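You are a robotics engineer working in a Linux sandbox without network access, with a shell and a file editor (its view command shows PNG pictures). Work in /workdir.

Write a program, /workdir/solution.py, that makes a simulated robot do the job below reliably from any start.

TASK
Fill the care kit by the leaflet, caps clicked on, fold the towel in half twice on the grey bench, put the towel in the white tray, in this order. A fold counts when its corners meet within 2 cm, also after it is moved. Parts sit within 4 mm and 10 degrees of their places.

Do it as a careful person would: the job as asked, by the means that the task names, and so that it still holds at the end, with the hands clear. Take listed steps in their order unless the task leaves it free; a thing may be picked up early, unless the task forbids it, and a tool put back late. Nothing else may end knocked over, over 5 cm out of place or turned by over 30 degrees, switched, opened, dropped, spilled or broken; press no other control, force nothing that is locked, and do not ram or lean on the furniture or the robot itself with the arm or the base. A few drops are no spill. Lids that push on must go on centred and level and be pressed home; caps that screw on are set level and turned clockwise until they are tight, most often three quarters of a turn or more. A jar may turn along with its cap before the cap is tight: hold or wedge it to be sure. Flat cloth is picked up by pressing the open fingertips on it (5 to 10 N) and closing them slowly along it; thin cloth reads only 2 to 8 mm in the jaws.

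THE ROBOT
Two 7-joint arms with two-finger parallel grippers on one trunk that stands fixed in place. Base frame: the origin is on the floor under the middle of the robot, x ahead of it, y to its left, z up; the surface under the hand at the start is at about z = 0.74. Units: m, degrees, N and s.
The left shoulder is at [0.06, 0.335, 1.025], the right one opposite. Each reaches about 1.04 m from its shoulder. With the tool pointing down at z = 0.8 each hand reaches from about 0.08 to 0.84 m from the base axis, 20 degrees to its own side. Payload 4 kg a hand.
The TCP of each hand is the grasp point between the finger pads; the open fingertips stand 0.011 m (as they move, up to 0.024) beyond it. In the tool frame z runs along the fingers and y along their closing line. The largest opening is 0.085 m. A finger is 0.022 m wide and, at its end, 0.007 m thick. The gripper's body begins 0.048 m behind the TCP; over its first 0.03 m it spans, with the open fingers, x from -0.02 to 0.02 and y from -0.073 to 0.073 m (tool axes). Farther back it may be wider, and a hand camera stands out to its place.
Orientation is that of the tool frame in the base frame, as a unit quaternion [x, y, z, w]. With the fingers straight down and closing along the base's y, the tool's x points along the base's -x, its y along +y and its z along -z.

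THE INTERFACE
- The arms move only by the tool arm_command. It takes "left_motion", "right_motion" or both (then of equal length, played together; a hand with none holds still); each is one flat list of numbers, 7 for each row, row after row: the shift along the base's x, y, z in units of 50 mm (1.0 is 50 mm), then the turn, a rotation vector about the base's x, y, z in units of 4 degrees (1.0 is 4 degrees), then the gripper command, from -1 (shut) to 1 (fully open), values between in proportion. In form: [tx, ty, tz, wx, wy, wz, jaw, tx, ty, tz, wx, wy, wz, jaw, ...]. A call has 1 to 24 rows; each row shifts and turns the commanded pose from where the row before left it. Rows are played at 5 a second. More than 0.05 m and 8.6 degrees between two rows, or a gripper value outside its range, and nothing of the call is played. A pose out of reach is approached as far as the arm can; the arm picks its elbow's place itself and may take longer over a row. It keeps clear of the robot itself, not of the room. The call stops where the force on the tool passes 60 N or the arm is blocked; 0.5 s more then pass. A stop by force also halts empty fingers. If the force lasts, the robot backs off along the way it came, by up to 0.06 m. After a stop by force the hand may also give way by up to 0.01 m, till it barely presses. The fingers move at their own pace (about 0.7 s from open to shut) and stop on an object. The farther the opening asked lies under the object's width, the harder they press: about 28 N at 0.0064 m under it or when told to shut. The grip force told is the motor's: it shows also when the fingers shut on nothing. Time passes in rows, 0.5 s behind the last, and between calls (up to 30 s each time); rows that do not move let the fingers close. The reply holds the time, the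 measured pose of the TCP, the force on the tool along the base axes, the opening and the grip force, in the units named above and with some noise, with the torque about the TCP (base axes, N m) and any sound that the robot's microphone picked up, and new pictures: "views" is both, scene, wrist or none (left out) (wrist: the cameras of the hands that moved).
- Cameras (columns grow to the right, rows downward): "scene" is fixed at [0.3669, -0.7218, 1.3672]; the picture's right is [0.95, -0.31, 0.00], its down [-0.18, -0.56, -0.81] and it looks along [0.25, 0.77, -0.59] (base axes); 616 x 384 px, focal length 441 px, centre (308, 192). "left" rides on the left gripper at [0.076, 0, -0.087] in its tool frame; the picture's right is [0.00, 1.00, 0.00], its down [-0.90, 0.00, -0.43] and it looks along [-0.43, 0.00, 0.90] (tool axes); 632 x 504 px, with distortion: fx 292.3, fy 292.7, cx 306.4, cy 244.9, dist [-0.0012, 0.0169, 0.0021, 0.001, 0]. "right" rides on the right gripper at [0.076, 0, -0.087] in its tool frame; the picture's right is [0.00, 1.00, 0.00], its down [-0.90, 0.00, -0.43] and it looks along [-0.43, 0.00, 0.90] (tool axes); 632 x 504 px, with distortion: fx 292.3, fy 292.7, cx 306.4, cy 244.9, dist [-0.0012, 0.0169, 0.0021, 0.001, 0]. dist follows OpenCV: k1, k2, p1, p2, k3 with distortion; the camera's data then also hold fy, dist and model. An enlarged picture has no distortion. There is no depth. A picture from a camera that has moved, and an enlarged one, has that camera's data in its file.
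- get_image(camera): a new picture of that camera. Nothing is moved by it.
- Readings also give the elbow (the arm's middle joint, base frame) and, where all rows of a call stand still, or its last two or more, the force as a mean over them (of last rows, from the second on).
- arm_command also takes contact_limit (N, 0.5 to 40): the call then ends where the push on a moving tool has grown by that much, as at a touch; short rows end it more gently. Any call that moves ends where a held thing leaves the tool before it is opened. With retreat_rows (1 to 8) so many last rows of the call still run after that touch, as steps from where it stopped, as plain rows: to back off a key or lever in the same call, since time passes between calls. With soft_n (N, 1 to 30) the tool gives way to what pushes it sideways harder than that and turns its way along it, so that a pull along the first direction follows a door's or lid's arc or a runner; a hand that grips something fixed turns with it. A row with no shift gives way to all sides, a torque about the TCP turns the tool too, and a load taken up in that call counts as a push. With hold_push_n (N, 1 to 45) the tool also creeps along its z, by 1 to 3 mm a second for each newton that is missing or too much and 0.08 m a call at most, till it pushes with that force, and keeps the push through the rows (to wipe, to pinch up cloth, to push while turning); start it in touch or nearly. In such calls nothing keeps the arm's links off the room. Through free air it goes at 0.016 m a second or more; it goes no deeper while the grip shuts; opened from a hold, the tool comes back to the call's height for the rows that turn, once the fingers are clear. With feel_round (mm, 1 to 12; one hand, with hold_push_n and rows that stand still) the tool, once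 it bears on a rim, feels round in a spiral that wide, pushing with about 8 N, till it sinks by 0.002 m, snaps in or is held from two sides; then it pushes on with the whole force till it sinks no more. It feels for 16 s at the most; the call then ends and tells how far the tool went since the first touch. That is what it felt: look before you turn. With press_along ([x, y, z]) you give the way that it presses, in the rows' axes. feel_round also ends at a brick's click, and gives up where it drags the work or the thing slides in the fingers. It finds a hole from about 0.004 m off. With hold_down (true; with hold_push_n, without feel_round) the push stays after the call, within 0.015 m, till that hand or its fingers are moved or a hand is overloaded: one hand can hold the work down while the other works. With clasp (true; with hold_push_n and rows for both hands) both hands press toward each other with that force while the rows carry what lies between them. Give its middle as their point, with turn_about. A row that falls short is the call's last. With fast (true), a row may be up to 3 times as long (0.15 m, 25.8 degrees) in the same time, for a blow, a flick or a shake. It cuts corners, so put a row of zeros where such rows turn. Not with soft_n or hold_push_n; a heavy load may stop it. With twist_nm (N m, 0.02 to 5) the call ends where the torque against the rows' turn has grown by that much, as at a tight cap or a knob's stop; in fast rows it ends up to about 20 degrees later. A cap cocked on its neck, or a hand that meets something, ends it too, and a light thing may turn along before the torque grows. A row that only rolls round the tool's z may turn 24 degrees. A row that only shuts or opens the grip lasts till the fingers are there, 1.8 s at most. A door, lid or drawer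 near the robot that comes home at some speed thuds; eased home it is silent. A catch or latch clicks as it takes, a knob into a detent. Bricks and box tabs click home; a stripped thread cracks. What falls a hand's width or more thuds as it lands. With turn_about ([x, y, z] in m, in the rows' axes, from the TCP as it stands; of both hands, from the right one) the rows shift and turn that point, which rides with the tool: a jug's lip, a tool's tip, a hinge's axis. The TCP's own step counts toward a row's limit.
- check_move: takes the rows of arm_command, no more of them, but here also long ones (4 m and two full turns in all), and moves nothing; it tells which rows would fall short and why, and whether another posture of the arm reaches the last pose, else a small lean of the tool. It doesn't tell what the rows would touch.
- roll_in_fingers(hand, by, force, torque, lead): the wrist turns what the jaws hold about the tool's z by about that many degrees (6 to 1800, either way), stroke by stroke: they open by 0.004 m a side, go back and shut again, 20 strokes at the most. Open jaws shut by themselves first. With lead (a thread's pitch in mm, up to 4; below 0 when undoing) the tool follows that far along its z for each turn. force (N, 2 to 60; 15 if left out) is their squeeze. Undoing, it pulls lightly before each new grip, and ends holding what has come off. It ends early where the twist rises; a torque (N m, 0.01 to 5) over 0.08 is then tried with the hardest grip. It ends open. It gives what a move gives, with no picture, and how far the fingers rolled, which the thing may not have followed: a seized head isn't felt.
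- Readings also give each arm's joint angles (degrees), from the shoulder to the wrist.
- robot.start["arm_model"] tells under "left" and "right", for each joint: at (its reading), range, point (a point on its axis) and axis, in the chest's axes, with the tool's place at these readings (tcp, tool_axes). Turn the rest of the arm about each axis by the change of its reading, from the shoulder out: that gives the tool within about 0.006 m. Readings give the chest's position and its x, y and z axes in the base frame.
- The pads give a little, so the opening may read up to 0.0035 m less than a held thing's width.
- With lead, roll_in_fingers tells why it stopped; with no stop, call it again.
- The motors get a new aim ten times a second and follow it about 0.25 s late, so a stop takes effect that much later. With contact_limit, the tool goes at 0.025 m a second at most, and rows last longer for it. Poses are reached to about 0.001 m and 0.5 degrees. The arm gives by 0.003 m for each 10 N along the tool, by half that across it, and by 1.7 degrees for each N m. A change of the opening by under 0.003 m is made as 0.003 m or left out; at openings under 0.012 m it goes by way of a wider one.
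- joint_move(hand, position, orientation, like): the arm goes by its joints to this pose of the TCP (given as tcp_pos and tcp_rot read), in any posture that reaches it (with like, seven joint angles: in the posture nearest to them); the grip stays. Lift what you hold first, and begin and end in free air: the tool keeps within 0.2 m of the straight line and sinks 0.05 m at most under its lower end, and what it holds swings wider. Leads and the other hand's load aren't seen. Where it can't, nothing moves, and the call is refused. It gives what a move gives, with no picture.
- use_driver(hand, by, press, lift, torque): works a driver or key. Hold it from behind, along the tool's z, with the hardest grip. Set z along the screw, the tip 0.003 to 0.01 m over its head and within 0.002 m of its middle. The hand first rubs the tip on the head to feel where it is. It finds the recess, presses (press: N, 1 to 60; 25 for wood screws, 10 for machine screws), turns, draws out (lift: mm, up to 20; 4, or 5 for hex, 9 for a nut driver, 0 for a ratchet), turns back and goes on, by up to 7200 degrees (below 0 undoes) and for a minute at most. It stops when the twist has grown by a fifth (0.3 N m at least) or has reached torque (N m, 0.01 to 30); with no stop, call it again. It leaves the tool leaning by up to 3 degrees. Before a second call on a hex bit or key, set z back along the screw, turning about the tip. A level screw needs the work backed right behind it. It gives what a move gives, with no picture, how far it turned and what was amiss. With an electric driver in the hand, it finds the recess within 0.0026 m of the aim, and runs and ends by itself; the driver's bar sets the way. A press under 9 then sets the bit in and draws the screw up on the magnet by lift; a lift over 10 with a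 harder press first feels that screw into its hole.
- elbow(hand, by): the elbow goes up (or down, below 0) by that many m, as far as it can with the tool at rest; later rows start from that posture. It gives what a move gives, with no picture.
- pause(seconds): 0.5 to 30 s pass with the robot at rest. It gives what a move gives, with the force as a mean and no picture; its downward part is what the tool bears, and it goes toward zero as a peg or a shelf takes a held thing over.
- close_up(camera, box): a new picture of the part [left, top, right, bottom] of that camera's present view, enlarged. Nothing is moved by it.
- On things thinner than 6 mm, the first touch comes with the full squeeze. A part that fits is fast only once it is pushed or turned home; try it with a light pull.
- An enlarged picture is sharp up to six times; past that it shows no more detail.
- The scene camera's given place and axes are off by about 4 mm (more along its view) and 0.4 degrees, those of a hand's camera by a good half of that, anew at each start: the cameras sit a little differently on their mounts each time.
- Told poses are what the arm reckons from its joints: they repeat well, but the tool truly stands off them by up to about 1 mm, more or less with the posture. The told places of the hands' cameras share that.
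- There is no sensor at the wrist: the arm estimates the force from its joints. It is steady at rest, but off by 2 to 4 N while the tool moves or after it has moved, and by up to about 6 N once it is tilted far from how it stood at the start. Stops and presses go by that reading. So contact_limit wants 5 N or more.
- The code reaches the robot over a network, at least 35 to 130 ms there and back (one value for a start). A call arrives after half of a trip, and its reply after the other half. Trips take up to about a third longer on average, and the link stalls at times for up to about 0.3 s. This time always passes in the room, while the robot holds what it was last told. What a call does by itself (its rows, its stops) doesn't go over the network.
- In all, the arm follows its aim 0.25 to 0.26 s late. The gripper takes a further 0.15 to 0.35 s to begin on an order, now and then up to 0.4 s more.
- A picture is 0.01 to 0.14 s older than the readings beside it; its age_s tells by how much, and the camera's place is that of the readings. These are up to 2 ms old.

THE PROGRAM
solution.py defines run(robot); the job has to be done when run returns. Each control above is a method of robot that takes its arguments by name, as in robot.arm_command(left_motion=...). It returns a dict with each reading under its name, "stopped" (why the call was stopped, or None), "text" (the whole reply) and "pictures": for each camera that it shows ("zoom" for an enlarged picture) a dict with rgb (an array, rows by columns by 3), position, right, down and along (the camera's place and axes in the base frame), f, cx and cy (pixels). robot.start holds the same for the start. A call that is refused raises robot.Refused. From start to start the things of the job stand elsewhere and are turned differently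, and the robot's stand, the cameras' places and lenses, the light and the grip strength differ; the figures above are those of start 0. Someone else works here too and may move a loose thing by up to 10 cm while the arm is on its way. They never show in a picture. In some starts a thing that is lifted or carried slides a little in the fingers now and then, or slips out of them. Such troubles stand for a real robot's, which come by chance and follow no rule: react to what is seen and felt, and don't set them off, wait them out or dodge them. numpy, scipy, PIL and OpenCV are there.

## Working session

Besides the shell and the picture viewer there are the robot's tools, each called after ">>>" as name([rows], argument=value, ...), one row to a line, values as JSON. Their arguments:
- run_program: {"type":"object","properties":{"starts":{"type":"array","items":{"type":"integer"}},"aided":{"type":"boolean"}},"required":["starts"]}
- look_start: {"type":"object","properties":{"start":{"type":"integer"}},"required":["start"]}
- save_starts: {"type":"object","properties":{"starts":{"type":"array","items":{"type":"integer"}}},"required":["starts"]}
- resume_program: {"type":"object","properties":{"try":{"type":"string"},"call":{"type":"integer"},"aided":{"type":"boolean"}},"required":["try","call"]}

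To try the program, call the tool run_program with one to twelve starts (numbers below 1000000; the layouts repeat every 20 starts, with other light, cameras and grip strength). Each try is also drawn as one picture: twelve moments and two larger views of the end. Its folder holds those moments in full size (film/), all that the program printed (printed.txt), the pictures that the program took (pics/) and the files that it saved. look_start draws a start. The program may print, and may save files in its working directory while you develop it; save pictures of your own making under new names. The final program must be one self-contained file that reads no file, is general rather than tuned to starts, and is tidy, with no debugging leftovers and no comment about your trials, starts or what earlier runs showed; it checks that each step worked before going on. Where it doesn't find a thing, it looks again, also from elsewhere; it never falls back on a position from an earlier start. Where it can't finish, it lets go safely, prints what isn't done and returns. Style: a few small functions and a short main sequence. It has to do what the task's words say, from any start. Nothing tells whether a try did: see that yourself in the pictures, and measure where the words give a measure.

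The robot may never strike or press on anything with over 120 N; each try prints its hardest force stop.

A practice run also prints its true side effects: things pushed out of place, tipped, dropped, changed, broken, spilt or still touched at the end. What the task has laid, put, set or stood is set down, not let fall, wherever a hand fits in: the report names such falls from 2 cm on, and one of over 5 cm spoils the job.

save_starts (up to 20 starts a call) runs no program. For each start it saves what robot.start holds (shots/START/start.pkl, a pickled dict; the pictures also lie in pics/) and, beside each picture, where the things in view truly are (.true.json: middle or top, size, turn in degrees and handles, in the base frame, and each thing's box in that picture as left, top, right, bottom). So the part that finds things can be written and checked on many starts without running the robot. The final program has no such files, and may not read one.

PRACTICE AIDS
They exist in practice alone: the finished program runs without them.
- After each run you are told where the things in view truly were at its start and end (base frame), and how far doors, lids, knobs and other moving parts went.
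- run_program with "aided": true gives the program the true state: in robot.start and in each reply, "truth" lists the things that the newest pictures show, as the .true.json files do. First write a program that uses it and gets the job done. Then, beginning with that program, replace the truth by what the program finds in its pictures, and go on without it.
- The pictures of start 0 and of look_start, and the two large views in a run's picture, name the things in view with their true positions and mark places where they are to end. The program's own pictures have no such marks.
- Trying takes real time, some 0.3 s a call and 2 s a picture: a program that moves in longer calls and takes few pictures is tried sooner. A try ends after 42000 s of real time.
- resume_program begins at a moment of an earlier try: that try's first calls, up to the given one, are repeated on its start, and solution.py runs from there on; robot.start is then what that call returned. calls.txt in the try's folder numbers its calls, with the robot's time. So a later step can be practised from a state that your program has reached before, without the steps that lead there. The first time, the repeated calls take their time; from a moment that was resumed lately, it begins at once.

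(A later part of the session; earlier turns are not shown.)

```bash
cd /workdir; cat src/b_kit.py
```

```text
# ---------------------------------------------------------------- the kit

FLOOR_Z = BENCH_Z + 0.004
RIM_Z = BENCH_Z + 0.022
TRAY_HALF = np.array([0.100, 0.155])
FOAM_EDGE = 0.0422
INSIDE = TRAY_HALF - 0.0025
HOLE_Z = FLOOR_Z + 0.002
POCKET = np.array([0.0, (FOAM_EDGE - INSIDE[1]) / 2])
CLEAR_Z = FLOOR_Z + 0.108
HOVER_Z = CLEAR_Z + 0.025
JAW_PLAY = 0.014
HUES = {"red": 2, "orange": 28, "yellow": 50, "green": 124, "blue": -141, "purple": -87}


class Part:
    """A round part. Its shape is a list of rings (height, radius, colour up to the next ring), in mm.
    It goes into the foam hole at hole, in the tray's frame, or onto the part named by onto."""

    def __init__(self, name, shape, grip, hole=None, onto=None, seat=0.0):
        self.name, self.onto = name, onto
        self.rings = np.array([ring[:2] for ring in shape]) / 1000
        self.colours = [ring[2] for ring in shape]
        self.mark = next(colour for colour in self.colours if colour in HUES)
        self.height = self.rings[-1, 0]
        self.grip, self.seat = grip / 1000, seat / 1000
        self.width = 2 * self.radius(self.grip)
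        self.hole = None if hole is None else np.array(hole) / 1000

    def radius(self, above):
        """The largest radius from a height upward."""
        z, r = self.rings.T
        return max(np.interp(above, z, r), r[z >= above].max(initial=0.0)) if above < self.height else 0.0


def cap_shape(radius, height, colour):
    return [(0, radius, colour), (height - 1.3, radius, colour), (height, radius - 1.3, colour)]


PARTS = [
    Part("mist bottle", [(0, 15, "white"), (20, 15, "blue"), (46, 15, "white"), (50, 15, "white"), (55, 9.3, "white"),
                         (63, 9, "white"), (64, 6, "white"), (74, 5.6, "white")], 27, hole=(-64, 124.2)),
    Part("blower", [(0, 17.5, "black"), (20, 17.5, "black"), (30, 20.7, "black"), (40, 21, "black"), (50, 18.5, "black"),
                    (58, 12.5, "black"), (63, 6, "red"), (92, 2, "red")], 30, hole=(0, 123.7)),
    Part("dropper", [(0, 11.5, "white"), (20, 11.5, "green"), (38, 11.5, "white"), (40, 11.5, "white"), (44, 6.5, "white"),
                     (50, 6.3, "white"), (53, 3.2, "white"), (60, 1.7, "white")], 22, hole=(64, 123.8)),
    Part("swab tube", [(0, 13, "yellow"), (24, 13, "yellow"), (52, 13, "white"), (62, 13, "white")], 32, hole=(64, 70.3)),
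    Part("brush", [(0, 10, "purple"), (34, 10, "purple"), (36, 7.7, "white"), (42.5, 7.5, "white"), (43, 5.7, "black"),
                   (51, 6.4, "black"), (58, 4.2, "black")], 21, hole=(0, 68.3)),
    Part("grease pot", [(0, 16, "white"), (16, 16, "orange"), (25, 16, "white"), (27, 16, "white"), (28, 13.5, "white"),
                        (34, 13.3, "white")], 19, hole=(-64, 70.4)),
    Part("purple cap", cap_shape(10, 26, "purple"), 8, onto="brush", seat=36),
    Part("orange lid", cap_shape(16.5, 11, "orange"), 2.5, onto="grease pot", seat=28),
    Part("green cap", cap_shape(9, 20, "green"), 5, onto="dropper", seat=44),
    Part("blue cap", cap_shape(12, 24, "blue"), 7, onto="mist bottle", seat=54),
]
PART = {part.name: part for part in PARTS}


def foam_template(yaw, cell):
    """The foam with its holes and a margin round it, as a plan."""
    middle = (FOAM_EDGE + INSIDE[1]) / 2
    xy = to_frame(np.array([0.0, 0.0, yaw]), Plan((0, 0), 0.13, cell, 0.0).points)
    beyond = (np.abs(xy) - [INSIDE[0], INSIDE[1] - middle]).max(axis=-1)
    image = np.where(beyond < 0, 1.0, -1.0) * (beyond < 0.018)
    for part in PARTS:
        if part.hole is not None:
            image[np.linalg.norm(xy - part.hole + [0.0, middle], axis=-1) < part.rings[0, 1]] = 0.0
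    return image.astype(np.float32), middle


def tray_edges(tray, camera):
    """The steps from dark to light at the rim and the foam."""
    xs, ys = np.linspace(-0.085, 0.085, 30), np.linspace(-0.14, 0.14, 50)
    foam_z = FLOOR_Z if to_frame(tray, camera)[1] < FOAM_EDGE else RIM_Z
    return ([(side * INSIDE[0], y, RIM_Z, side, 0) for side in (-1, 1) for y in ys]
            + [(x, side * INSIDE[1], RIM_Z, 0, side) for side in (-1, 1) for x in xs]
            + [(x, FOAM_EDGE, foam_z, 0, -1) for x in xs])


def find_tray(picture):
    """The tray's (x, y, yaw) from its foam and rim, or None."""
    plan = Plan((0.55, -0.2), 0.7, 0.004, RIM_Z)
    rgb = balanced(picture, blur=1.5)
    foam = (np.abs(np.log(rgb[..., 2] / rgb[..., 0]) - 0.17) < 0.13) & (np.abs(rgb[..., 1] - 0.48) < 0.27)
    foam = plan.draw(picture, foam.astype(np.float32) - 0.4) * in_view(picture, project(picture, plan.points))
    guesses = []
    for yaw in range(0, 180, 4):
        template, middle = foam_template(yaw, plan.cell)
        fit = cv2.matchTemplate(foam, template / np.abs(template).sum(), cv2.TM_CCORR)
        index = np.array(np.unravel_index(fit.argmax(), fit.shape)) + len(template) // 2
        guesses += [(fit.max(), (*plan.place(index) - middle * heading(y + 90), y)) for y in (yaw, yaw + 180)]
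    fits = [fit_edges(tray_edges, [picture], np.array(tray), np.zeros(6), 0.012) for _, tray in sorted(guesses)[-4:]]
    tray, _, share = max(fits, key=lambda fit: fit[2])
    return tray if share > 0.6 else None


def colour_maps(picture):
    """For each colour's name, how much each pixel looks like it, from 0 to 1."""
    rgb = np.log(balanced(picture, blur=0.6))
    warm, lime = rgb[..., 0] - rgb[..., 1:].mean(axis=-1), 0.866 * (rgb[..., 1] - rgb[..., 2])
    hue = np.degrees(np.arctan2(lime, warm))
    vivid = np.clip((np.hypot(warm, lime) - 0.15) / 0.1, 0, 1)
    dark = np.clip((-0.75 - rgb.max(axis=-1)) / 0.3, 0, 1)
    maps = {name: vivid * np.exp(-(wrap(hue - own) / 18) ** 4) for name, own in HUES.items()}
    return dict(maps, black=dark, white=(1 - vivid) * (1 - dark))


def likeness(part, picture, feet):
    """For each foot place, how well the part's colours fit there (up to 1), and whether it is in view."""
    if "maps" not in picture:
        picture["maps"] = colour_maps(picture)
    maps = picture["maps"]
    sight = picture["position"] - feet - part.height / 2 * UP
    sight /= np.linalg.norm(sight, axis=1, keepdims=True)
    facing = np.arctan2(sight[:, 1], sight[:, 0])[:, None]

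    def seen(colour, z, r, angles):
        turn = facing + np.radians(angles)
        points = feet[:, None] + np.stack([r * np.cos(turn), r * np.sin(turn), np.full(turn.shape, z)], axis=-1)
        return sample(maps[colour], project(picture, points)).mean(axis=1)

    sums = {colour: np.zeros((2, len(feet))) for colour in part.colours}
    rings = np.vstack([part.rings, [part.height, 0.0]])
    for colour, low, high in zip(part.colours, rings, rings[1:]):
        area = np.maximum((high - low)[0] * np.linalg.norm(sight[:, :2], axis=1) - (high - low)[1] * sight[:, 2], 0.0)
        for share in (0.25, 0.75):
            sums[colour] += [area * seen(colour, *(low + share * (high - low)), [-50, -20, 20, 50]), area]
    score = np.prod([(0.1 + 0.9 * total / (area + 1e-5)) ** (0.5 if colour == "white" else 1)
                     for colour, (total, area) in sums.items()], axis=0)
    z = part.rings[part.colours.index(part.mark), 0]
    around = seen(part.mark, z, part.radius(z) + 0.005, [-90, -45, 0, 45, 90]) * 0.7
    around += seen(part.mark, part.height, part.radius(z) + 0.005, [-135, 135, 180]) * 0.3
    return score * (1 - around), in_view(picture, project(picture, feet + part.height / 2 * UP))


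def edge_field(image, soft):
    """Edges as vectors of doubled direction, so that their polarity does not count."""
    image = cv2.GaussianBlur(image.astype(np.float32), (0, 0), 1.5)
    gy, gx = np.gradient(image, axis=(0, 1))
    field = np.stack([(gx * gx - gy * gy).sum(axis=-1), (2 * gx * gy).sum(axis=-1)], axis=-1)
    size = np.sqrt(np.linalg.norm(field, axis=-1, keepdims=True))
    return field / (size * (size + soft) + 1e-9)


def fit_part(part, picture, foot, axes=((1, 0, 0), (0, 1, 0)), reach=0.006):
    """The foot's place, shifted along two axes till the part's outline lies on the picture's edges,
    and how strong those edges are (up to 1)."""
    turn = np.radians(np.arange(0, 360, 7.5))
    hidden = RIM_Z - HOLE_Z if foot[2] == HOLE_Z else 0.0
    rings = np.array([at_height(r * np.stack([np.cos(turn), np.sin(turn)], axis=1), max(z, hidden)) for z, r in part.rings])
    middle = part.height * 0.6 * UP
    pixel = np.linalg.norm(foot + middle - picture["position"]) / picture["f"] / 3
    for margin in (int(reach / pixel), 5):
        circles = project(picture, foot + rings)
        corner = np.floor(circles.min(axis=(0, 1))) - 4
        size = np.minimum(3 * (np.ceil(circles.max(axis=(0, 1))) + 4 - corner), 900).astype(int)
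        drawing = np.zeros((size[1], size[0], 8), np.float32)
        for k, colour in enumerate(part.colours):
            hull = cv2.convexHull(np.round(((circles[k:k + 2].reshape(-1, 2) - corner) * 3 - 0.5) * 16).astype(np.int32))
            drawing[cv2.fillConvexPoly(np.zeros(size[::-1], np.uint8), hull, 1, shift=4) > 0] = np.eye(8)[part.colours.index(colour)]
        template = edge_field(drawing, 1.0)
        grid = (np.moveaxis(np.indices(size + 2 * margin), 0, -1).transpose(1, 0, 2) - margin + 0.5) / 3 + corner
        fit = cv2.matchTemplate(edge_field(sample(np.sqrt(picture["rgb"].astype(np.float32)), grid), 0.25), template, cv2.TM_CCORR)
        peak = np.array(np.unravel_index(fit.argmax(), fit.shape))
        near = np.linalg.norm(np.moveaxis(np.indices(fit.shape), 0, -1) - peak, axis=-1) < 4
        shift = (np.array(ndimage.center_of_mass(near * np.maximum(fit - 0.85 * fit.max(), 1e-9)))[::-1] - margin) / 3
        slopes = (project(picture, foot + middle + 0.001 * np.array(axes)) - project(picture, foot + middle)) / 0.001
        foot = foot + np.linalg.solve(slopes.T, shift) @ np.array(axes)
    return foot, fit.max() / np.linalg.norm(template, axis=-1).sum()


def find_part(part, pictures, tray, others):
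    """Where the part stands in or round the tray, clear of the other parts' feet, or None."""
    feet = Plan(tray[:2], 0.29, 0.003, BENCH_Z).points.reshape(-1, 3)
    within = to_frame(tray, feet)
    feet[:, 2] = np.select([(np.abs(within) > TRAY_HALF).any(axis=1), within[:, 1] < FOAM_EDGE], [BENCH_Z, FLOOR_Z], RIM_Z)
    if part.hole is not None:
        feet[np.linalg.norm(within - part.hole, axis=1) < 0.004, 2] = HOLE_Z
    for foot in others:
        feet = feet[np.linalg.norm(feet[:, :2] - foot[:2], axis=1) > part.width / 2 + 0.008]
    scores, seen = np.transpose([np.hstack([likeness(part, picture, some) for some in np.array_split(feet, 3)])
                                 for picture in pictures], (1, 0, 2))
    score = np.sort(scores * seen, axis=0)[-2:].mean(axis=0)
    found = []
    for _ in range(3):
        k = score.argmax()
        fits = [fit_part(part, picture, feet[k]) for picture, visible in zip(pictures, seen[:, k]) if visible]
        if fits:
            foot, edges = max(fits, key=lambda fit: fit[1])
            found.append((score[k] * edges ** 2, foot))
        score[np.linalg.norm(feet - feet[k], axis=1) < 0.015] = 0.0
    worth, foot = max(found, key=lambda f: f[0], default=(0.0, None))
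    print("  found", part.name, [round(float(f[0]), 3) for f in found])
    return foot if worth > 0.03 else None


def see_part(part, picture, foot, **options):
    """The foot's exact place if the part stands about there, else None."""
    foot, edges = fit_part(part, picture, foot, **options)
    like, visible = likeness(part, picture, foot[None])
    print("  see", part.name, round(float(edges), 2), round(float(like[0]), 2))
    return foot if edges > 0.25 and like[0] > 0.15 else None


def grip_pose(part, foot, yaw, tilt):
    """The pose that grips a standing part, with the hand tilted toward its camera by tilt degrees."""
    p = pose(foot, yaw, tilt * heading(yaw), part.width + JAW_PLAY)
    low_corner = 0.011 * abs(np.sin(np.radians(tilt)))
    return changed(p, (part.grip + low_corner) * UP - finger_length(part.width) * rotation(p).apply(UP))


def hand_gaps(xy, grip, opening, posts):
    """For each box of a hand turned as in grip: how far above the fingertips it begins, and its level
    distance to each post (x, y, top, radius) when the fingertips stand at xy."""
    half, axes = opening / 2, np.array([-heading(grip[3]), heading(grip[3] + 90)])
    slope = np.sin(np.radians(-grip[4:6] @ axes[0]))
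    d = (posts[:, :2] - xy[..., None, :2]) @ axes.T
    for rise, out, *size in ((0.0, 0.0, 0.011, half + 0.008), (0.022, 0.0, 0.014, half + 0.018), (0.036, 0.0, 0.02, half + 0.031),
                             (0.06, 0.0, 0.02, 0.068), (0.078, 0.0, 0.05, 0.068), (0.078, 0.06, 0.05, 0.068)):
        beyond = np.abs(d - [out + (rise + 0.01) * slope, 0.0]) - size
        yield rise - out * slope - (size[0] - 0.011) * abs(slope), np.linalg.norm(np.maximum(beyond, 0.0), axis=-1) - posts[:, 3]


def low_route(part, hand, grip, source, target, posts):
    """Places for a held part's foot that lead from over source, where the hand's pose is grip,
    to over target as low as the posts allow."""
    plan = Plan((source + target) / 2, np.linalg.norm(source - target) / 2 + 0.03, 0.005, source[2])
    reach = np.linalg.norm(plan.points[..., None, :2] - posts[:, :2], axis=-1) - posts[:, 3] - part.radius(0.0)
    needed = np.max([np.where(gap < 0.009, posts[:, 2] - rise - part.grip, RIM_Z).max(axis=-1, initial=RIM_Z)
                     for rise, gap in [(-part.grip, reach), *hand_gaps(plan.points, grip, part.width, posts)]], axis=0) + 0.01
    length = stretch(hand, grip, at_height(plan.points, needed) - source)
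    awkward = (length < ARM_FOLDED) | (length > ARM_REACH)
    corners = plan.points[::2, ::2].reshape(-1, 3)[:, :2]
    heights, costs = [], 0.0
    for end in (source, target):
        cells = tuple(np.moveaxis(np.round(plan.index(np.linspace(end[:2], corners, 50))).astype(int), -1, 0))
        heights.append(needed[cells].max(axis=0))
        costs += (np.linalg.norm(corners - end[:2], axis=1) + 0.02) * (heights[-1] - FLOOR_Z) + awkward[cells].sum(axis=0)
    k = np.argmin(costs)
    return [at_height(xy, z[k]) for xy, z in zip((source, corners[k], corners[k], target), np.repeat(heights, 2, axis=0))]


class Kit:
    """Fills the kit with the right hand."""

    def __init__(self, arms):
        self.arms, self.hand = arms, "right"
        self.tray = None
        self.loose = {}
        self.placed = {}
        self.grip, self.offset = None, np.zeros(3)
        self.skews = itertools.cycle([0, 20, -20])

    def go(self, *poses, **options):
        return self.arms.go(self.hand, *[within_reach(self.hand, p) for p in poses], **options)

    def look(self, *poses, **options):
        """Move, and return the hand's picture from there."""
        self.go(*poses, rest=1, views="wrist", **options)
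        return self.arms.seen(self.hand)

    def rise(self, z):
        here = self.arms.pose[self.hand]
        if here[2] < z - 0.01:
            self.go(changed(here, z=min(here[2] + 0.04, z)), changed(here, z=z), step=0.03)

    def views_round(self, tray, distance):
        """Pictures of a place from three sides, then of both ends of the tray from low down."""
        hand, opening = self.hand, self.arms.pose[self.hand][6]
        yaws = easy_yaw(hand, tray) + np.array([-95, 0, 95]) + next(self.skews)
        if self.arms.pose[hand][3] > yaws[1]:
            yaws = yaws[::-1]
        poses = [view_pose(hand, at_height(from_frame(tray, [0.0, y]), RIM_Z), distance, yaw, lean, 16, opening)
                 for yaw, y, lean in zip(yaws, (0.0, -0.04, 0.0), (-10, -4, -10))]
        poses += [pose(at_height(from_frame(tray, [0.0, y]), HOVER_Z + distance - 0.3), yaw, opening=opening)
                  for yaw, y in ((yaws[2], -0.1), (yaws[2], 0.1), (yaws[1], 0.1))]
        self.rise(CLEAR_Z + 0.1)
        for p in poses:
            self.look(p, step=0.05)
            yield self.arms.reply["pictures"][hand]

    def survey_tray(self):
        """Find the tray, and measure it and the camera's mounting in pictures from all round it."""
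        pictures = list(self.arms.reply.get("pictures", {}).values())[::-1]
        searches = [np.array([x, y, 0.0]) for x, y in ((0.5, -0.3), (0.45, 0.0), (0.45, -0.55))]
        for _ in range(6):
            found = next((tray for tray in map(find_tray, pictures) if tray is not None), None)
            guess = self.tray if found is None else found
            if guess is None and not searches:
                break
            pictures = list(self.views_round(searches.pop(0), 0.42) if guess is None else self.views_round(guess, 0.32))
            self.tray = None
            if guess is not None:
                tray, mount, share = fit_edges(tray_edges, pictures, guess, self.arms.mount[self.hand], 0.012)
                print("survey", tray.round(4).tolist(), (mount * 1000).round(1), round(share, 2))
                if share > 0.7:
                    self.tray, self.arms.mount[self.hand] = tray, mount
                    return [remounted(picture, mount) for picture in pictures]
        raise Failed("the tray was not found")

    def survey(self):
        """Find the tray and every part that is not yet in its place."""
        pictures = self.survey_tray()
        self.loose = {}
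        for part in sorted(PARTS, key=lambda p: (p.name != "orange lid", p.onto is not None)):
            if part.name not in self.placed:
                foot = find_part(part, pictures, self.tray, self.feet().values())
                if foot is not None:
                    self.loose[part.name] = foot

    def feet(self):
        return dict(self.loose, **{name: at_height(from_frame(self.tray, p), p[2]) for name, p in self.placed.items()})

    def place_of(self, part):
        if part.onto:
            return self.feet()[part.onto] + part.seat * UP
        return at_height(from_frame(self.tray, part.hole), HOLE_Z)

    def follow_tray(self, picture):
        """Measure the tray anew. False if it is no longer where it was."""
        tray, _, share = fit_edges(tray_edges, [picture], self.tray, np.zeros(6), 0.005)
        print("  tray", ((tray - self.tray) * [1000, 1000, 1]).round(1), round(share, 2))
        if share > 0.5:
            self.tray = tray
        return share > 0.5

    def locate_tray(self):
        """Where the tray stands now. The hand comes back to where it waits."""
        waiting = self.arms.pose[self.hand]
        view = view_pose(self.hand, at_height(self.tray, RIM_Z), 0.36, easy_yaw(self.hand, self.tray), -4, 16)
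        if not self.follow_tray(self.look(view, step=0.05)):
            self.survey_tray()
            self.rise(waiting[2])
        self.go(waiting, step=0.05)
        return self.tray

    def posts(self, *without):
        """The parts as upright posts: x, y, top and radius."""
        return np.array([(*foot[:2], foot[2] + z, PART[name].radius(z - 0.005))
                         for name, foot in self.feet().items() if name not in without
                         for z in np.arange(PART[name].height, 0.0, -0.005)]).reshape(-1, 4)

    def choose_grip(self, part, source, target):
        """The yaw and tilt that reach both places and keep the hand clearest of the walls and the other parts."""
        wall = [(x, y) for x in np.linspace(-1, 1, 41) for y in (-1, 1, FOAM_EDGE / INSIDE[1])]
        wall += [(x, y) for x in (-1, 1) for y in np.linspace(-1, 1, 61)]
        posts = np.vstack([self.posts(part.name, part.onto), [(*xy, RIM_Z - 0.003, 0.0) for xy in from_frame(self.tray, wall * INSIDE)]])
        way = np.linspace(0.0, target - source, 6)
        way = np.vstack([way, way + 0.08 * UP])
        choices = []
        for yaw in easy_yaw(self.hand, source) + np.arange(-120, 121, 4.0):
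            for tilt in sorted(range(-21, 22, 3), key=abs):
                grip = grip_pose(part, source, yaw, tilt)
                length = stretch(self.hand, grip, way)
                strain = max(ARM_FOLDED + 0.006 - length.min(), length.max() + 0.004 - ARM_REACH, 0.0)
                if strain == 0.0:
                    break
            gap = min(gap[posts[:, 2] > foot[2] + part.grip + rise - 0.003].min(initial=0.012)
                      for foot in (source, target) for rise, gap in hand_gaps(foot, grip, grip[6], posts))
            choices.append((gap - 10 * strain - 3e-4 * abs(tilt) - 1e-5 * abs(yaw - self.arms.pose[self.hand][3]), yaw, tilt))
        print("  grip", np.round(max(choices), 4).tolist())
        return max(choices)[1:]

    def holds(self, part):
        return abs(self.arms.width(self.hand) - part.width) < 0.004

    def holding(self, foot):
        """The pose that has the held part's foot at a place."""
        return np.r_[foot - rotation(self.grip).apply(self.offset), self.grip[3:]]

    def pick(self, part):
        """Look at the part from above and again between the fingers, then grip it. Returns its place."""
        foot = self.loose[part.name]
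        turn = self.choose_grip(part, foot, self.place_of(part))
        self.rise(HOVER_Z)
        foot = see_part(part, self.look(changed(grip_pose(part, foot, *turn), z=HOVER_Z), step=0.05), foot)
        if foot is None:
            return None
        grip = grip_pose(part, foot, *turn)
        self.go(changed(grip, 0.05 * UP), step=0.03)
        picture = self.look(grip, step=0.01, contact_limit=10)
        foot = None if self.arms.reply["stopped"] else see_part(part, picture, foot, reach=0.004)
        if foot is None:
            return None
        self.grip = changed(grip, opening=part.width - 0.007)
        self.go(self.grip)
        self.offset = rotation(grip).inv().apply(foot - self.arms.position(self.hand)) * [1, 0, 1]
        return foot if self.holds(part) else None

    def carry(self, part, source, target):
        """Take the held part from over one place to over another. Returns the picture from there."""
        route = low_route(part, self.hand, self.holding(source), source, target, self.posts(part.name))
        print("  route", [round(float(p[2] - FLOOR_Z), 3) for p in route[1:3]])
        return self.look(*map(self.holding, route), step=0.02)

    def aim(self, part, picture):
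        """Where the held part's foot has to go, by the picture from just over its place; None if
        the part is askew in the fingers or the place is not there."""
        turn = rotation(self.arms.pose[self.hand])
        held = self.arms.position(self.hand) + turn.apply(self.offset)
        seen = see_part(part, picture, held, axes=(turn.apply([0, 1, 0]), UP), reach=0.01)
        if seen is None or not self.follow_tray(picture):
            return None
        target = self.place_of(part)
        if part.onto:
            base = see_part(PART[part.onto], picture, self.feet()[part.onto], reach=0.003)
            target = target if base is None else base + part.seat * UP
        print("  aim", (turn.inv().apply([seen - held, target - self.place_of(part)]) * 1000).round(1).tolist())
        self.note(part, target - seen)
        return target - (seen - held) * [1, 1, seen[2] < held[2] - 0.003]

    def note(self, part, shift):
        pass

    def lower(self, goal, force, step=0.004):
        """Go down to a touch. Returns how far above the goal that was."""
        self.go(changed(goal, -0.006 * UP), step=step, contact_limit=force)
        return self.arms.position(self.hand)[2] - goal[2]

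    def snapped(self):
        return "snap" in self.arms.reply["text"]

    def put(self, part, target):
        """Lower the held part into its hole or onto its neck. Returns whether it went home."""
        goal = self.holding(target)
        self.go(changed(goal, z=self.arms.pose[self.hand][2]))
        above = self.lower(goal, 7)
        print("  above", round(above, 4))
        if above > 0.006:
            self.go(self.arms.pose[self.hand], rest=2, hold_push_n=8, feel_round=4, press_along=[0.0, 0.0, -1.0])
            self.arms.sync(self.hand)
            print("  felt")
        if part.onto and not self.snapped():
            self.lower(changed(self.arms.pose[self.hand], z=goal[2] - 0.008), 15, 0.002)
        return self.snapped() or not part.onto

    def release(self, part):
        """Let go and go up. Returns the picture from there."""
        self.go(changed(self.arms.pose[self.hand], opening=part.width + JAW_PLAY))
        here = self.arms.pose[self.hand]
        return self.look(changed(here, 0.04 * UP), changed(here, z=HOVER_Z), step=0.03)

    def press(self, part):
        """Press a cap home with the shut fingertips. Returns whether it clicked."""
        top = within_reach(self.hand, pose(self.place_of(part) + (part.height + finger_length(0.0)) * UP, self.grip[3], opening=0.0))
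        top[:2] -= finger_length(0.0) * rotation(top).apply(UP)[:2]
        self.go(changed(top, z=HOVER_Z), rest=1)
        self.go(changed(top, 0.015 * UP), step=0.02)
        for force in (30, 40):
            self.lower(changed(top, -0.025 * UP), force, 0.003)
            if self.snapped():
                break
        clicked = self.snapped()
        self.rise(HOVER_Z)
        return clicked

    def fit(self, part):
        """One try at bringing a part to its place, checked by eye."""
        source = self.pick(part)
        if source is None:
            self.release(part)
            return False
        picture = self.carry(part, source, self.place_of(part))
        target = self.aim(part, picture) if self.holds(part) else None
        if target is None:
            if self.holds(part):
                self.carry(part, self.place_of(part), source)
                self.lower(self.holding(source), 7)
            self.release(part)
            return False
        del self.loose[part.name]
        home = self.put(part, target)
        picture = self.release(part)
        self.follow_tray(picture)
        foot = see_part(part, picture, self.place_of(part))
        if foot is None or np.linalg.norm(foot - self.place_of(part)) > 0.004 or not (home or self.press(part)):
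            return False
        self.placed[part.name] = np.r_[to_frame(self.tray, foot), foot[2]]
        return True

    def fill(self):
        self.survey()
        for part in PARTS:
            for _ in range(4):
                print(part.name)
                if part.name in self.loose and self.fit(part):
                    break
                self.survey()
            else:
                raise Failed(f"the {part.name} is not in its place")
```

```bash
cd /workdir; cat dev.py | head -120; ls runs | tail -14; ls runs/059_start220 2>/dev/null | head -50; cat z2.py pv2.py pe.py f3.py tl2.py
```

```text
import time, json, glob, os, sys, numpy as np, cv2
T0=time.time()
LOG=open('log.txt','a') if 'runs/' in os.getcwd() else sys.stdout
def log(*a):
    print(*a,file=LOG,flush=True)
def truth(r,name,key='centre'):
    for x in r.get('truth') or []:
        if x['name']==name and key in x: return x
def note(self,tag):
    r=self.arms.reply; t=truth(r,'towel')
    log(f"{tag:10s} t{r['t']:.1f} real{time.time()-T0:.0f} stop={str(r['stopped'])[:40]}",*[f"|{h[0]} {np.round(r[h+'_tcp_pos'],3).tolist()} F{r[h+'_force']} w{r[h+'_gripper_width']*1000:.1f}" for h in('left','right')])
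    if t: log('     ',(np.array(t['own_corners'])*1000-[0,0,740]).round().astype(int).tolist(),t['lies_open'],t['top_z'])
def loadpic(f):
    d=json.load(open(f[:-4]+'.json')); d={k:(np.array(v) if isinstance(v,list) else v) for k,v in d.items()}
    d['rgb']=cv2.imread(f)[:,:,::-1].copy(); return d
def start_no():
    return int(os.getcwd().split('start')[-1])
BENCH={0:(.748,-.236),1:(.648,-.286),2:(.698,-.336),3:(.748,-.336),4:(.698,-.286),5:(.598,-.336),6:(.748,-.186),7:(.798,-.386),8:(.598,-.336),9:(.748,-.236),10:(.598,-.386),11:(.598,-.386),12:(.598,-.336),13:(.698,-.336),14:(.698,-.286),15:(.648,-.336),16:(.748,-.336),17:(.748,-.236),18:(.648,-.186),19:(.648,-.286)}
def install(sol):
    sol.print=log
    if hasattr(sol,'Towel'): sol.Towel.note=note
    if hasattr(sol,'Kit'): sol.Kit.note=kitnote
    play=sol.Arms.play
    def p(self,paths,**o):
        why=play(self,paths,**o)
        if why and 'as was asked' not in why:
            log('!!',why,{h:np.round(v[-1],3).tolist() for h,v in paths.items()}); (lambda *a: None)('!!',[l for l in self.reply['text'].split('\n') if not any(k in l for k in('chest','torque','elbow:','grip','tcp_rot'))])
        return why
    sol.Arms.play=p
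def watch(robot,arms):
    """log every call with a sound, and things that moved while not held (aided only)"""
    TR={t['name']:t for t in robot.start.get('truth') or [] if 'centre' in t}; HELD={}
    cmd=robot.arm_command; JL=open('joints.jsonl','a')
    def arm_command(**k):
        r=cmd(**k)
        JL.write(json.dumps({'t':r['t'],'stop':r['stopped'],'opt':{a:b for a,b in k.items() if 'motion' not in a},'rows':max(len(v) for a,v in k.items() if 'motion' in a)//7,**{h:{'p':r[h+'_tcp_pos'],'q':r[h+'_tcp_rot'],'j':r[h+'_joint angles'],'e':r[h+'_elbow'],'f':r[h+'_force'],'w':r[h+'_gripper_width']} for h in('left','right') if h+'_motion' in k},'text':r['text'].split('\n')[:2]})+'\n'); JL.flush()
        snd=[l for l in r['text'].split('\n') if 'heard' in l]
        if snd: log('   ',snd,r['t'])
        for t in r.get('truth') or []:
            if 'centre' not in t or t['name']=='towel': continue
            old=TR.get(t['name']); TR[t['name']]=t; n=t['name']
            rel=np.subtract(t['centre'],r['right_tcp_pos'])
            if np.linalg.norm(rel[:2])<0.012 and r['right_grip_force']>8: TR[n]=None
            elif old and np.linalg.norm(np.subtract(old['centre'],t['centre']))>0.003: log('  MOVED',n,old['centre'],t['centre'],old['yaw'],t['yaw'],t['tilt'],'t',r['t'],'tcp',r['right_tcp_pos'])
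        return r
    robot.arm_command=arm_command

def kitnote(self,part,shift):
    import kd,sol
    r=self.arms.reply; a=truth(r,kd.NAMES[part.name])
    if not a: return
    if part.onto: b=np.array(truth(r,kd.NAMES[part.onto])['centre'][:2])
    else: return log('  true tilt',a['tilt'])
    R=sol.rotation(self.arms.pose['right']).inv()
    log('  aimerr',(R.apply(sol.at_height(shift[:2]-(b-a['centre'][:2]),0.))*1000).round(1)[:2].tolist(),a['tilt'])

PICS={}
def count_pics(robot):
    """keep the newest truth, so that pictures can be paired with it"""
    for name in('arm_command','get_image','close_up'):
        def wrap(f):
            def g(**k):
                r=f(**k)
                if r.get('pictures'): PICS.update(r['pictures']); PICS['truth']=truth(r,'towel') or PICS.get('truth')
                return r
            return g
        setattr(robot,name,wrap(getattr(robot,name)))
def snap(arms,tag,hand,corner,out):
    import pickle
    n=len(glob.glob('snap_*.pkl'))
    pickle.dump(dict(tag=tag,hand=hand,corner=corner,out=out,wide=PICS[hand],zoom=PICS['zoom'],truth=truth(arms.reply,'towel')),open(f'snap_{n:02d}.pkl','wb'))
057_start9
058_start7
059_start220
059_start221
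059_start223
059_start225
059_start226
059_start227
059_start228
059_start229
059_start230
059_start231
059_start235
059_start236
calls.txt
film
film.png
joints.jsonl
log.txt
pics
printed.txt
snap_00_look.pkl
snap_01_lifted.pkl
snap_02_look.pkl
snap_03_find.pkl
snap_04_rightgrip.pkl
snap_05_find.pkl
snap_06_find.pkl
snap_07_gripped.pkl
snap_08_lifted.pkl
snap_09_look.pkl
snap_10_find.pkl
snap_11_rightgrip.pkl
snap_12_find.pkl
snap_13_find.pkl
snap_14_gripped.pkl
snap_15_lifted.pkl
snap_16_arc.pkl
snap_17_arc.pkl
snap_18_off.pkl
snap_19_FOLD1.pkl
snap_20_find.pkl
snap_21_find.pkl
snap_22_find.pkl
snap_23_gripped.pkl
snap_24_over.pkl
snap_25_off.pkl
snap_26_find.pkl
snap_27_FOLD2.pkl
snap_28_find.pkl
snap_29_gripped.pkl
snap_30_offered.pkl
snap_31_passed.pkl
snap_32_laid.pkl
snap_33_off.pkl
snap_34_END.pkl
solution.py
"""z2.py ncols width  RUN_start:tag:cam[:w] ...  (tag may be regex; cam scene/left/right; w = wide picture)"""
import sys,glob,pickle,re,numpy as np,cv2
from sol import project
cols,W=int(sys.argv[1]),int(sys.argv[2]); tiles=[]
for a in sys.argv[3:]:
    run,tag,cams,*w=a.split(':')
    r,ss=run.split('_')
    for s in ss.split(','):
      for f in sorted(glob.glob(f'runs/{r}_start{s}/snap_*.pkl')):
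        name=f.split('snap_')[-1][:-4]
        if not re.fullmatch(r'(\d+_)?('+tag+')(_\\w+)?',name): continue
        d=pickle.load(open(f,'rb'))
        for cam in cams.split(','):
            p=d['wide' if w else 'zoom'].get(cam)
            if p is None: continue
            im=p['rgb'][:,:,::-1].copy(); k=W/im.shape[1]; im=cv2.resize(im,(W,int(W*0.8)),interpolation=cv2.INTER_AREA); ky=im.shape[0]/p['rgb'].shape[0]
            for j,(u,v) in enumerate(project(p,d['corners'])):
                if abs(u)<5000 and abs(v)<5000: cv2.circle(im,(int(u*k),int(v*ky)),2,[(0,0,255),(0,255,0),(255,0,0),(255,0,255)][j],-1)
            cv2.putText(im,f'{s} {name} {cam[0]}',(3,12),0,0.42,(0,0,0),3); cv2.putText(im,f'{s} {name} {cam[0]}',(3,12),0,0.42,(255,255,255),1)
            tiles.append(im)
while len(tiles)%cols: tiles.append(tiles[0]*0)
cv2.imwrite('viz/a.png',np.vstack([np.hstack(tiles[i:i+cols]) for i in range(0,len(tiles),cols)]))
print(len(tiles))
"""pv2.py ncols width half 'RUN_s1,s2:tagregex:cam:cornerindex|m[:nth]' : plan views round one own corner"""
import sys,glob,pickle,re,numpy as np,cv2
from sol import *
cols,W,half=int(sys.argv[1]),int(sys.argv[2]),float(sys.argv[3]); tiles=[]
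for a in sys.argv[4:]:
    run,tag,cam,which,*lim=a.split(':'); r,ss=run.split('_')
    for s in ss.split(','):
        fs=[f for f in sorted(glob.glob(f'runs/{r}_start{s}/snap_*.pkl')) if re.fullmatch(r'(\d+_)?('+tag+')',f.split('snap_')[-1][:-4])]
        if lim: fs=[fs[int(k)] for k in lim[0].split(',') if -len(fs)<=int(k)<len(fs)]
        for f in fs:
            d=pickle.load(open(f,'rb')); c=d['corners']; p=d['zoom'].get(cam) or d['wide'].get(cam)
            if p is None: continue
            ctr=c.mean(0) if which=='m' else c[int(which)]
            plan=Plan(ctr,half,2*half/W,BENCH_Z+0.003); im=plan.draw(p,p['rgb'])[::-1,::-1,::-1][:W,:W].copy()
            for j,k in enumerate(c):
                pp=p['position']; g=pp+(k-pp)*(plan.z-pp[2])/(k[2]-pp[2]); i,jj=plan.size-1-plan.index(g)
                if abs(i)<5000 and abs(jj)<5000: cv2.circle(im,(int(jj),int(i)),2,[(0,0,255),(0,255,0),(255,0,0),(255,0,255)][j],-1)
            t=f"{s} {f.split('snap_')[-1][:-4]} z{((c[:,2]-.74)*1000).round().astype(int).tolist()}"; cv2.putText(im,t,(3,12),0,0.42,(0,0,0),3); cv2.putText(im,t,(3,12),0,0.42,(255,255,255),1); tiles.append(im)
while len(tiles)%cols: tiles.append(tiles[0]*0)
cv2.imwrite('viz/a.png',np.vstack([np.hstack(tiles[i:i+cols]) for i in range(0,len(tiles),cols)])); print(len(tiles))
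"""pair errors at the stages"""
import sys,glob,pickle,numpy as np,itertools
for d in sorted(glob.glob(f'runs/{sys.argv[1]}_start*')):
    out=[]; L=open(d+'/log.txt').read().split('\n'); k=0
    for i,l in enumerate(L):
        tag=l.split(' ')[0]
        if ' real' not in l or tag not in('off','landed','over','patted','laid','freed','unpinched','straddled','hung','END','ironed','FOLD2','slid','under','gripped','offered','both','passed','overtray'): continue
        try: c=np.array(eval(L[i+1].strip().split(']]')[0]+']]'))
        except Exception: continue
        if tag=='landed': k=1; continue
        if tag=='over': k=2
        if k==1:
            i=np.argsort(c[:,1]); a=lambda p:(lambda q:(c[q[1]]-c[q[0]]).round().astype(int).tolist())(sorted(p,key=lambda j:c[j,2]))
            out.append(f"F1 L{a(i[2:])} R{a(i[:2])}")
        elif k==2:
            m=max(np.linalg.norm(a-b) for a,b in itertools.combinations(c,2)); m2=max(np.linalg.norm((a-b)[:2]) for a,b in itertools.combinations(c,2))
            out.append(f"{tag[:5]} {m:.0f}/{m2:.0f}")
    print(d.split('_start')[-1],' | '.join(out).replace(', ',','))
"""corners at a tag relative to the lowest one"""
import sys,glob,numpy as np
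for run in sys.argv[2:]:
  for d in sorted(glob.glob(f'runs/{run}_start*')):
    L=open(d+'/log.txt').read().split('\n'); out=[]
    for i,l in enumerate(L):
        tag=l.split(' ')[0]
        if ' real' in l and tag in sys.argv[1].split(','):
            c=np.array(eval(L[i+1].strip().split(']]')[0]+']]')); m=c[3]*[1,1,0]
            out.append(tag[:5]+' '+' '.join(f'{j}:'+','.join(map(str,c[j]-m)) for j in(0,2,1)))
    if out: print(run,d.split('start')[-1],' | '.join(out))
import sys,re,glob,ast,numpy as np
run=sys.argv[1]; pat=re.compile(sys.argv[2]); starts=sys.argv[3:]
for d in sorted(glob.glob(f'runs/{run}_start*')):
    if starts and d.split('start')[-1] not in starts: continue
    L=open(d+'/log.txt').read().split('\n'); print('==',d.split('_')[-1])
    on=not any(l.startswith('KIT') for l in L)
    for i,l in enumerate(L):
        if l.startswith('KIT'): on=True
        if not on or not pat.search(l): continue
        m=re.match(r'(.*?)\s+t([\d.]+) real',l)
        if m:
            w=re.findall(r' w([\d.]+)',l); c=L[i+1].strip(); 
            try:
                c=ast.literal_eval(c[:c.index(']]')+2]); c=' '.join(f'{x},{y},{z}' for x,y,z in c)
            except Exception: c=''
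            print(f' {m[1]} t{float(m[2]):.0f} w{w[0]}/{w[1]} {c}')
        else: print(' '+l.strip()[:170])
```

```bash
cd /workdir; python3 pe.py 059; python3 f3.py FOLD2,laid,END 059; python3 z2.py 5 380 '059_220,221,225,226,227,228,230,235,236:END:right,scene'
```

```text
220 F1 L[7,1,1] R[-2,3,5] | F1 L[6,1,0] R[-3,4,5] | F1 L[7,1,3] R[-3,4,5] | F1 L[3,0,5] R[-2,3,5] | over 31/11 | off 13/12 | FOLD2 13/12 | slid 28/21 | under 12/12 | gripp 21/11 | offer 27/27 | both 11/9 | passe 12/10 | overt 13/12 | laid 13/12 | off 17/10 | END 17/10
221 F1 L[-12,-2,3] R[-10,8,5] | F1 L[-11,1,5] R[-10,8,5] | F1 L[12,2,3] R[-10,8,5] | F1 L[6,-1,2] R[-11,8,5] | over 35/13 | off 19/14 | FOLD2 19/14 | slid 32/23 | under 23/16 | gripp 23/18 | offer 29/29 | both 20/20 | passe 21/21 | overt 20/20 | laid 20/20 | off 20/18 | END 20/18
223 
225 F1 L[0,-6,1] R[-4,4,12] | F1 L[1,-4,4] R[-4,5,12] | F1 L[-1,-5,1] R[-4,5,12] | F1 L[4,2,0] R[-5,5,12] | over 38/19 | off 17/14 | FOLD2 17/14 | slid 24/14 | under 19/14 | gripp 23/15 | offer 25/25 | both 14/10 | passe 14/10 | overt 13/11 | laid 12/11 | off 17/16 | END 17/16
226 F1 L[-11,3,0] R[0,3,6] | F1 L[6,-2,3] R[-1,3,5] | F1 L[5,-3,2] R[-1,3,5] | F1 L[5,-4,2] R[-1,3,5] | over 28/8 | off 16/11 | FOLD2 16/11 | slid 31/19 | under 23/12 | gripp 23/10 | offer 25/25 | both 18/8 | passe 19/8 | overt 19/9 | laid 20/17 | off 18/9 | END 18/9
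227 F1 L[1,2,1] R[-6,4,9] | F1 L[-4,1,0] R[-7,4,9] | F1 L[4,1,1] R[-7,4,9] | F1 L[4,1,2] R[-7,4,9] | over 31/18 | off 18/17 | FOLD2 18/17 | slid 30/15 | under 20/19 | gripp 30/20 | offer 24/24 | both 20/8 | passe 20/8 | overt 17/12 | laid 18/16 | off 25/23 | END 25/23
228 F1 L[2,-2,2] R[-2,2,1] | F1 L[2,0,2] R[-2,2,1] | F1 L[0,-2,2] R[-2,2,1] | F1 L[-1,-3,2] R[-2,2,1] | over 35/14 | off 11/5 | FOLD2 11/5 | slid 25/19 | under 17/9 | gripp 43/29 | offer 55/45 | both 46/14 | passe 46/15 | overt 45/15 | laid 47/44 | off 42/41 | END 42/41
229 
230 F1 L[6,5,0] R[0,-2,8] | F1 L[-6,-5,7] R[0,-2,8] | F1 L[6,7,0] R[0,-2,8] | F1 L[7,7,3] R[0,-2,8] | over 38/9 | off 16/9 | FOLD2 16/9 | slid 24/16 | under 15/8 | gripp 19/8 | offer 28/27 | both 9/7 | passe 9/7 | overt 8/6 | laid 7/7 | off 12/8 | END 12/8
231 
235 F1 L[12,-5,2] R[2,2,4] | F1 L[3,-3,4] R[2,3,3] | F1 L[3,-4,2] R[2,3,3] | F1 L[3,-5,3] R[2,2,3] | over 31/7 | off 17/5 | FOLD2 17/5 | slid 29/17 | under 28/6 | gripp 29/6 | offer 34/33 | both 19/8 | passe 19/8 | overt 21/6 | laid 23/15 | off 27/17 | END 27/17
236 F1 L[8,-6,2] R[-2,3,6] | F1 L[4,-3,6] R[-2,4,6] | F1 L[3,-5,3] R[-2,4,6] | F1 L[3,-5,3] R[-2,4,6] | over 30/13 | off 17/13 | FOLD2 17/13 | slid 30/15 | under 21/12 | gripp 23/13 | offer 33/33 | both 18/6 | passe 18/6 | overt 18/5 | laid 18/15 | off 23/22 | END 23/22
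059 220 FOLD2 0:-3,4,3 2:5,1,8 1:8,-1,8 | laid 0:4,5,29 2:4,-3,33 1:0,-6,34 | END 0:2,-1,20 2:6,-7,21 1:2,-10,19
059 221 FOLD2 0:-13,5,4 2:-7,2,12 1:-2,-2,18 | laid 0:2,17,42 2:1,8,44 1:-4,-2,46 | END 0:5,17,8 2:11,9,11 1:3,1,19
059 225 FOLD2 0:-10,0,7 2:1,7,11 1:4,0,17 | laid 0:-10,2,33 2:-4,10,27 1:-1,1,34 | END 0:-9,3,13 2:-1,16,11 1:3,7,19
059 226 FOLD2 0:-3,2,6 2:2,-1,17 1:8,-1,14 | laid 0:-16,-5,28 2:-10,-4,28 1:-9,-8,30 | END 0:-6,-2,19 2:0,1,23 1:3,-4,21
059 227 FOLD2 0:-9,3,9 2:8,7,15 1:3,5,16 | laid 0:16,-4,36 2:2,-11,28 1:10,-9,31 | END 0:15,-2,7 2:-2,-18,17 1:5,-14,20
059 228 FOLD2 0:-3,1,3 2:-1,5,11 1:-2,2,10 | laid 0:-40,-18,29 2:-43,-7,31 1:-43,-11,33 | END 0:-38,-7,8 2:-41,4,15 1:-40,0,15
059 230 FOLD2 0:-1,-2,8 2:7,-6,14 1:0,-5,15 | laid 0:-5,-2,29 2:1,2,30 1:-3,-3,32 | END 0:-4,-4,9 2:-1,3,17 1:-3,0,17
059 235 FOLD2 0:0,2,3 2:-1,2,18 1:4,3,15 | laid 0:8,11,31 2:14,3,36 1:14,5,37 | END 0:7,4,20 2:17,-4,25 1:14,-2,26
059 236 FOLD2 0:-5,2,3 2:4,3,17 1:7,6,14 | laid 0:-3,6,44 2:8,5,39 1:12,4,34 | END 0:-2,7,8 2:15,8,19 1:20,5,15
20
```

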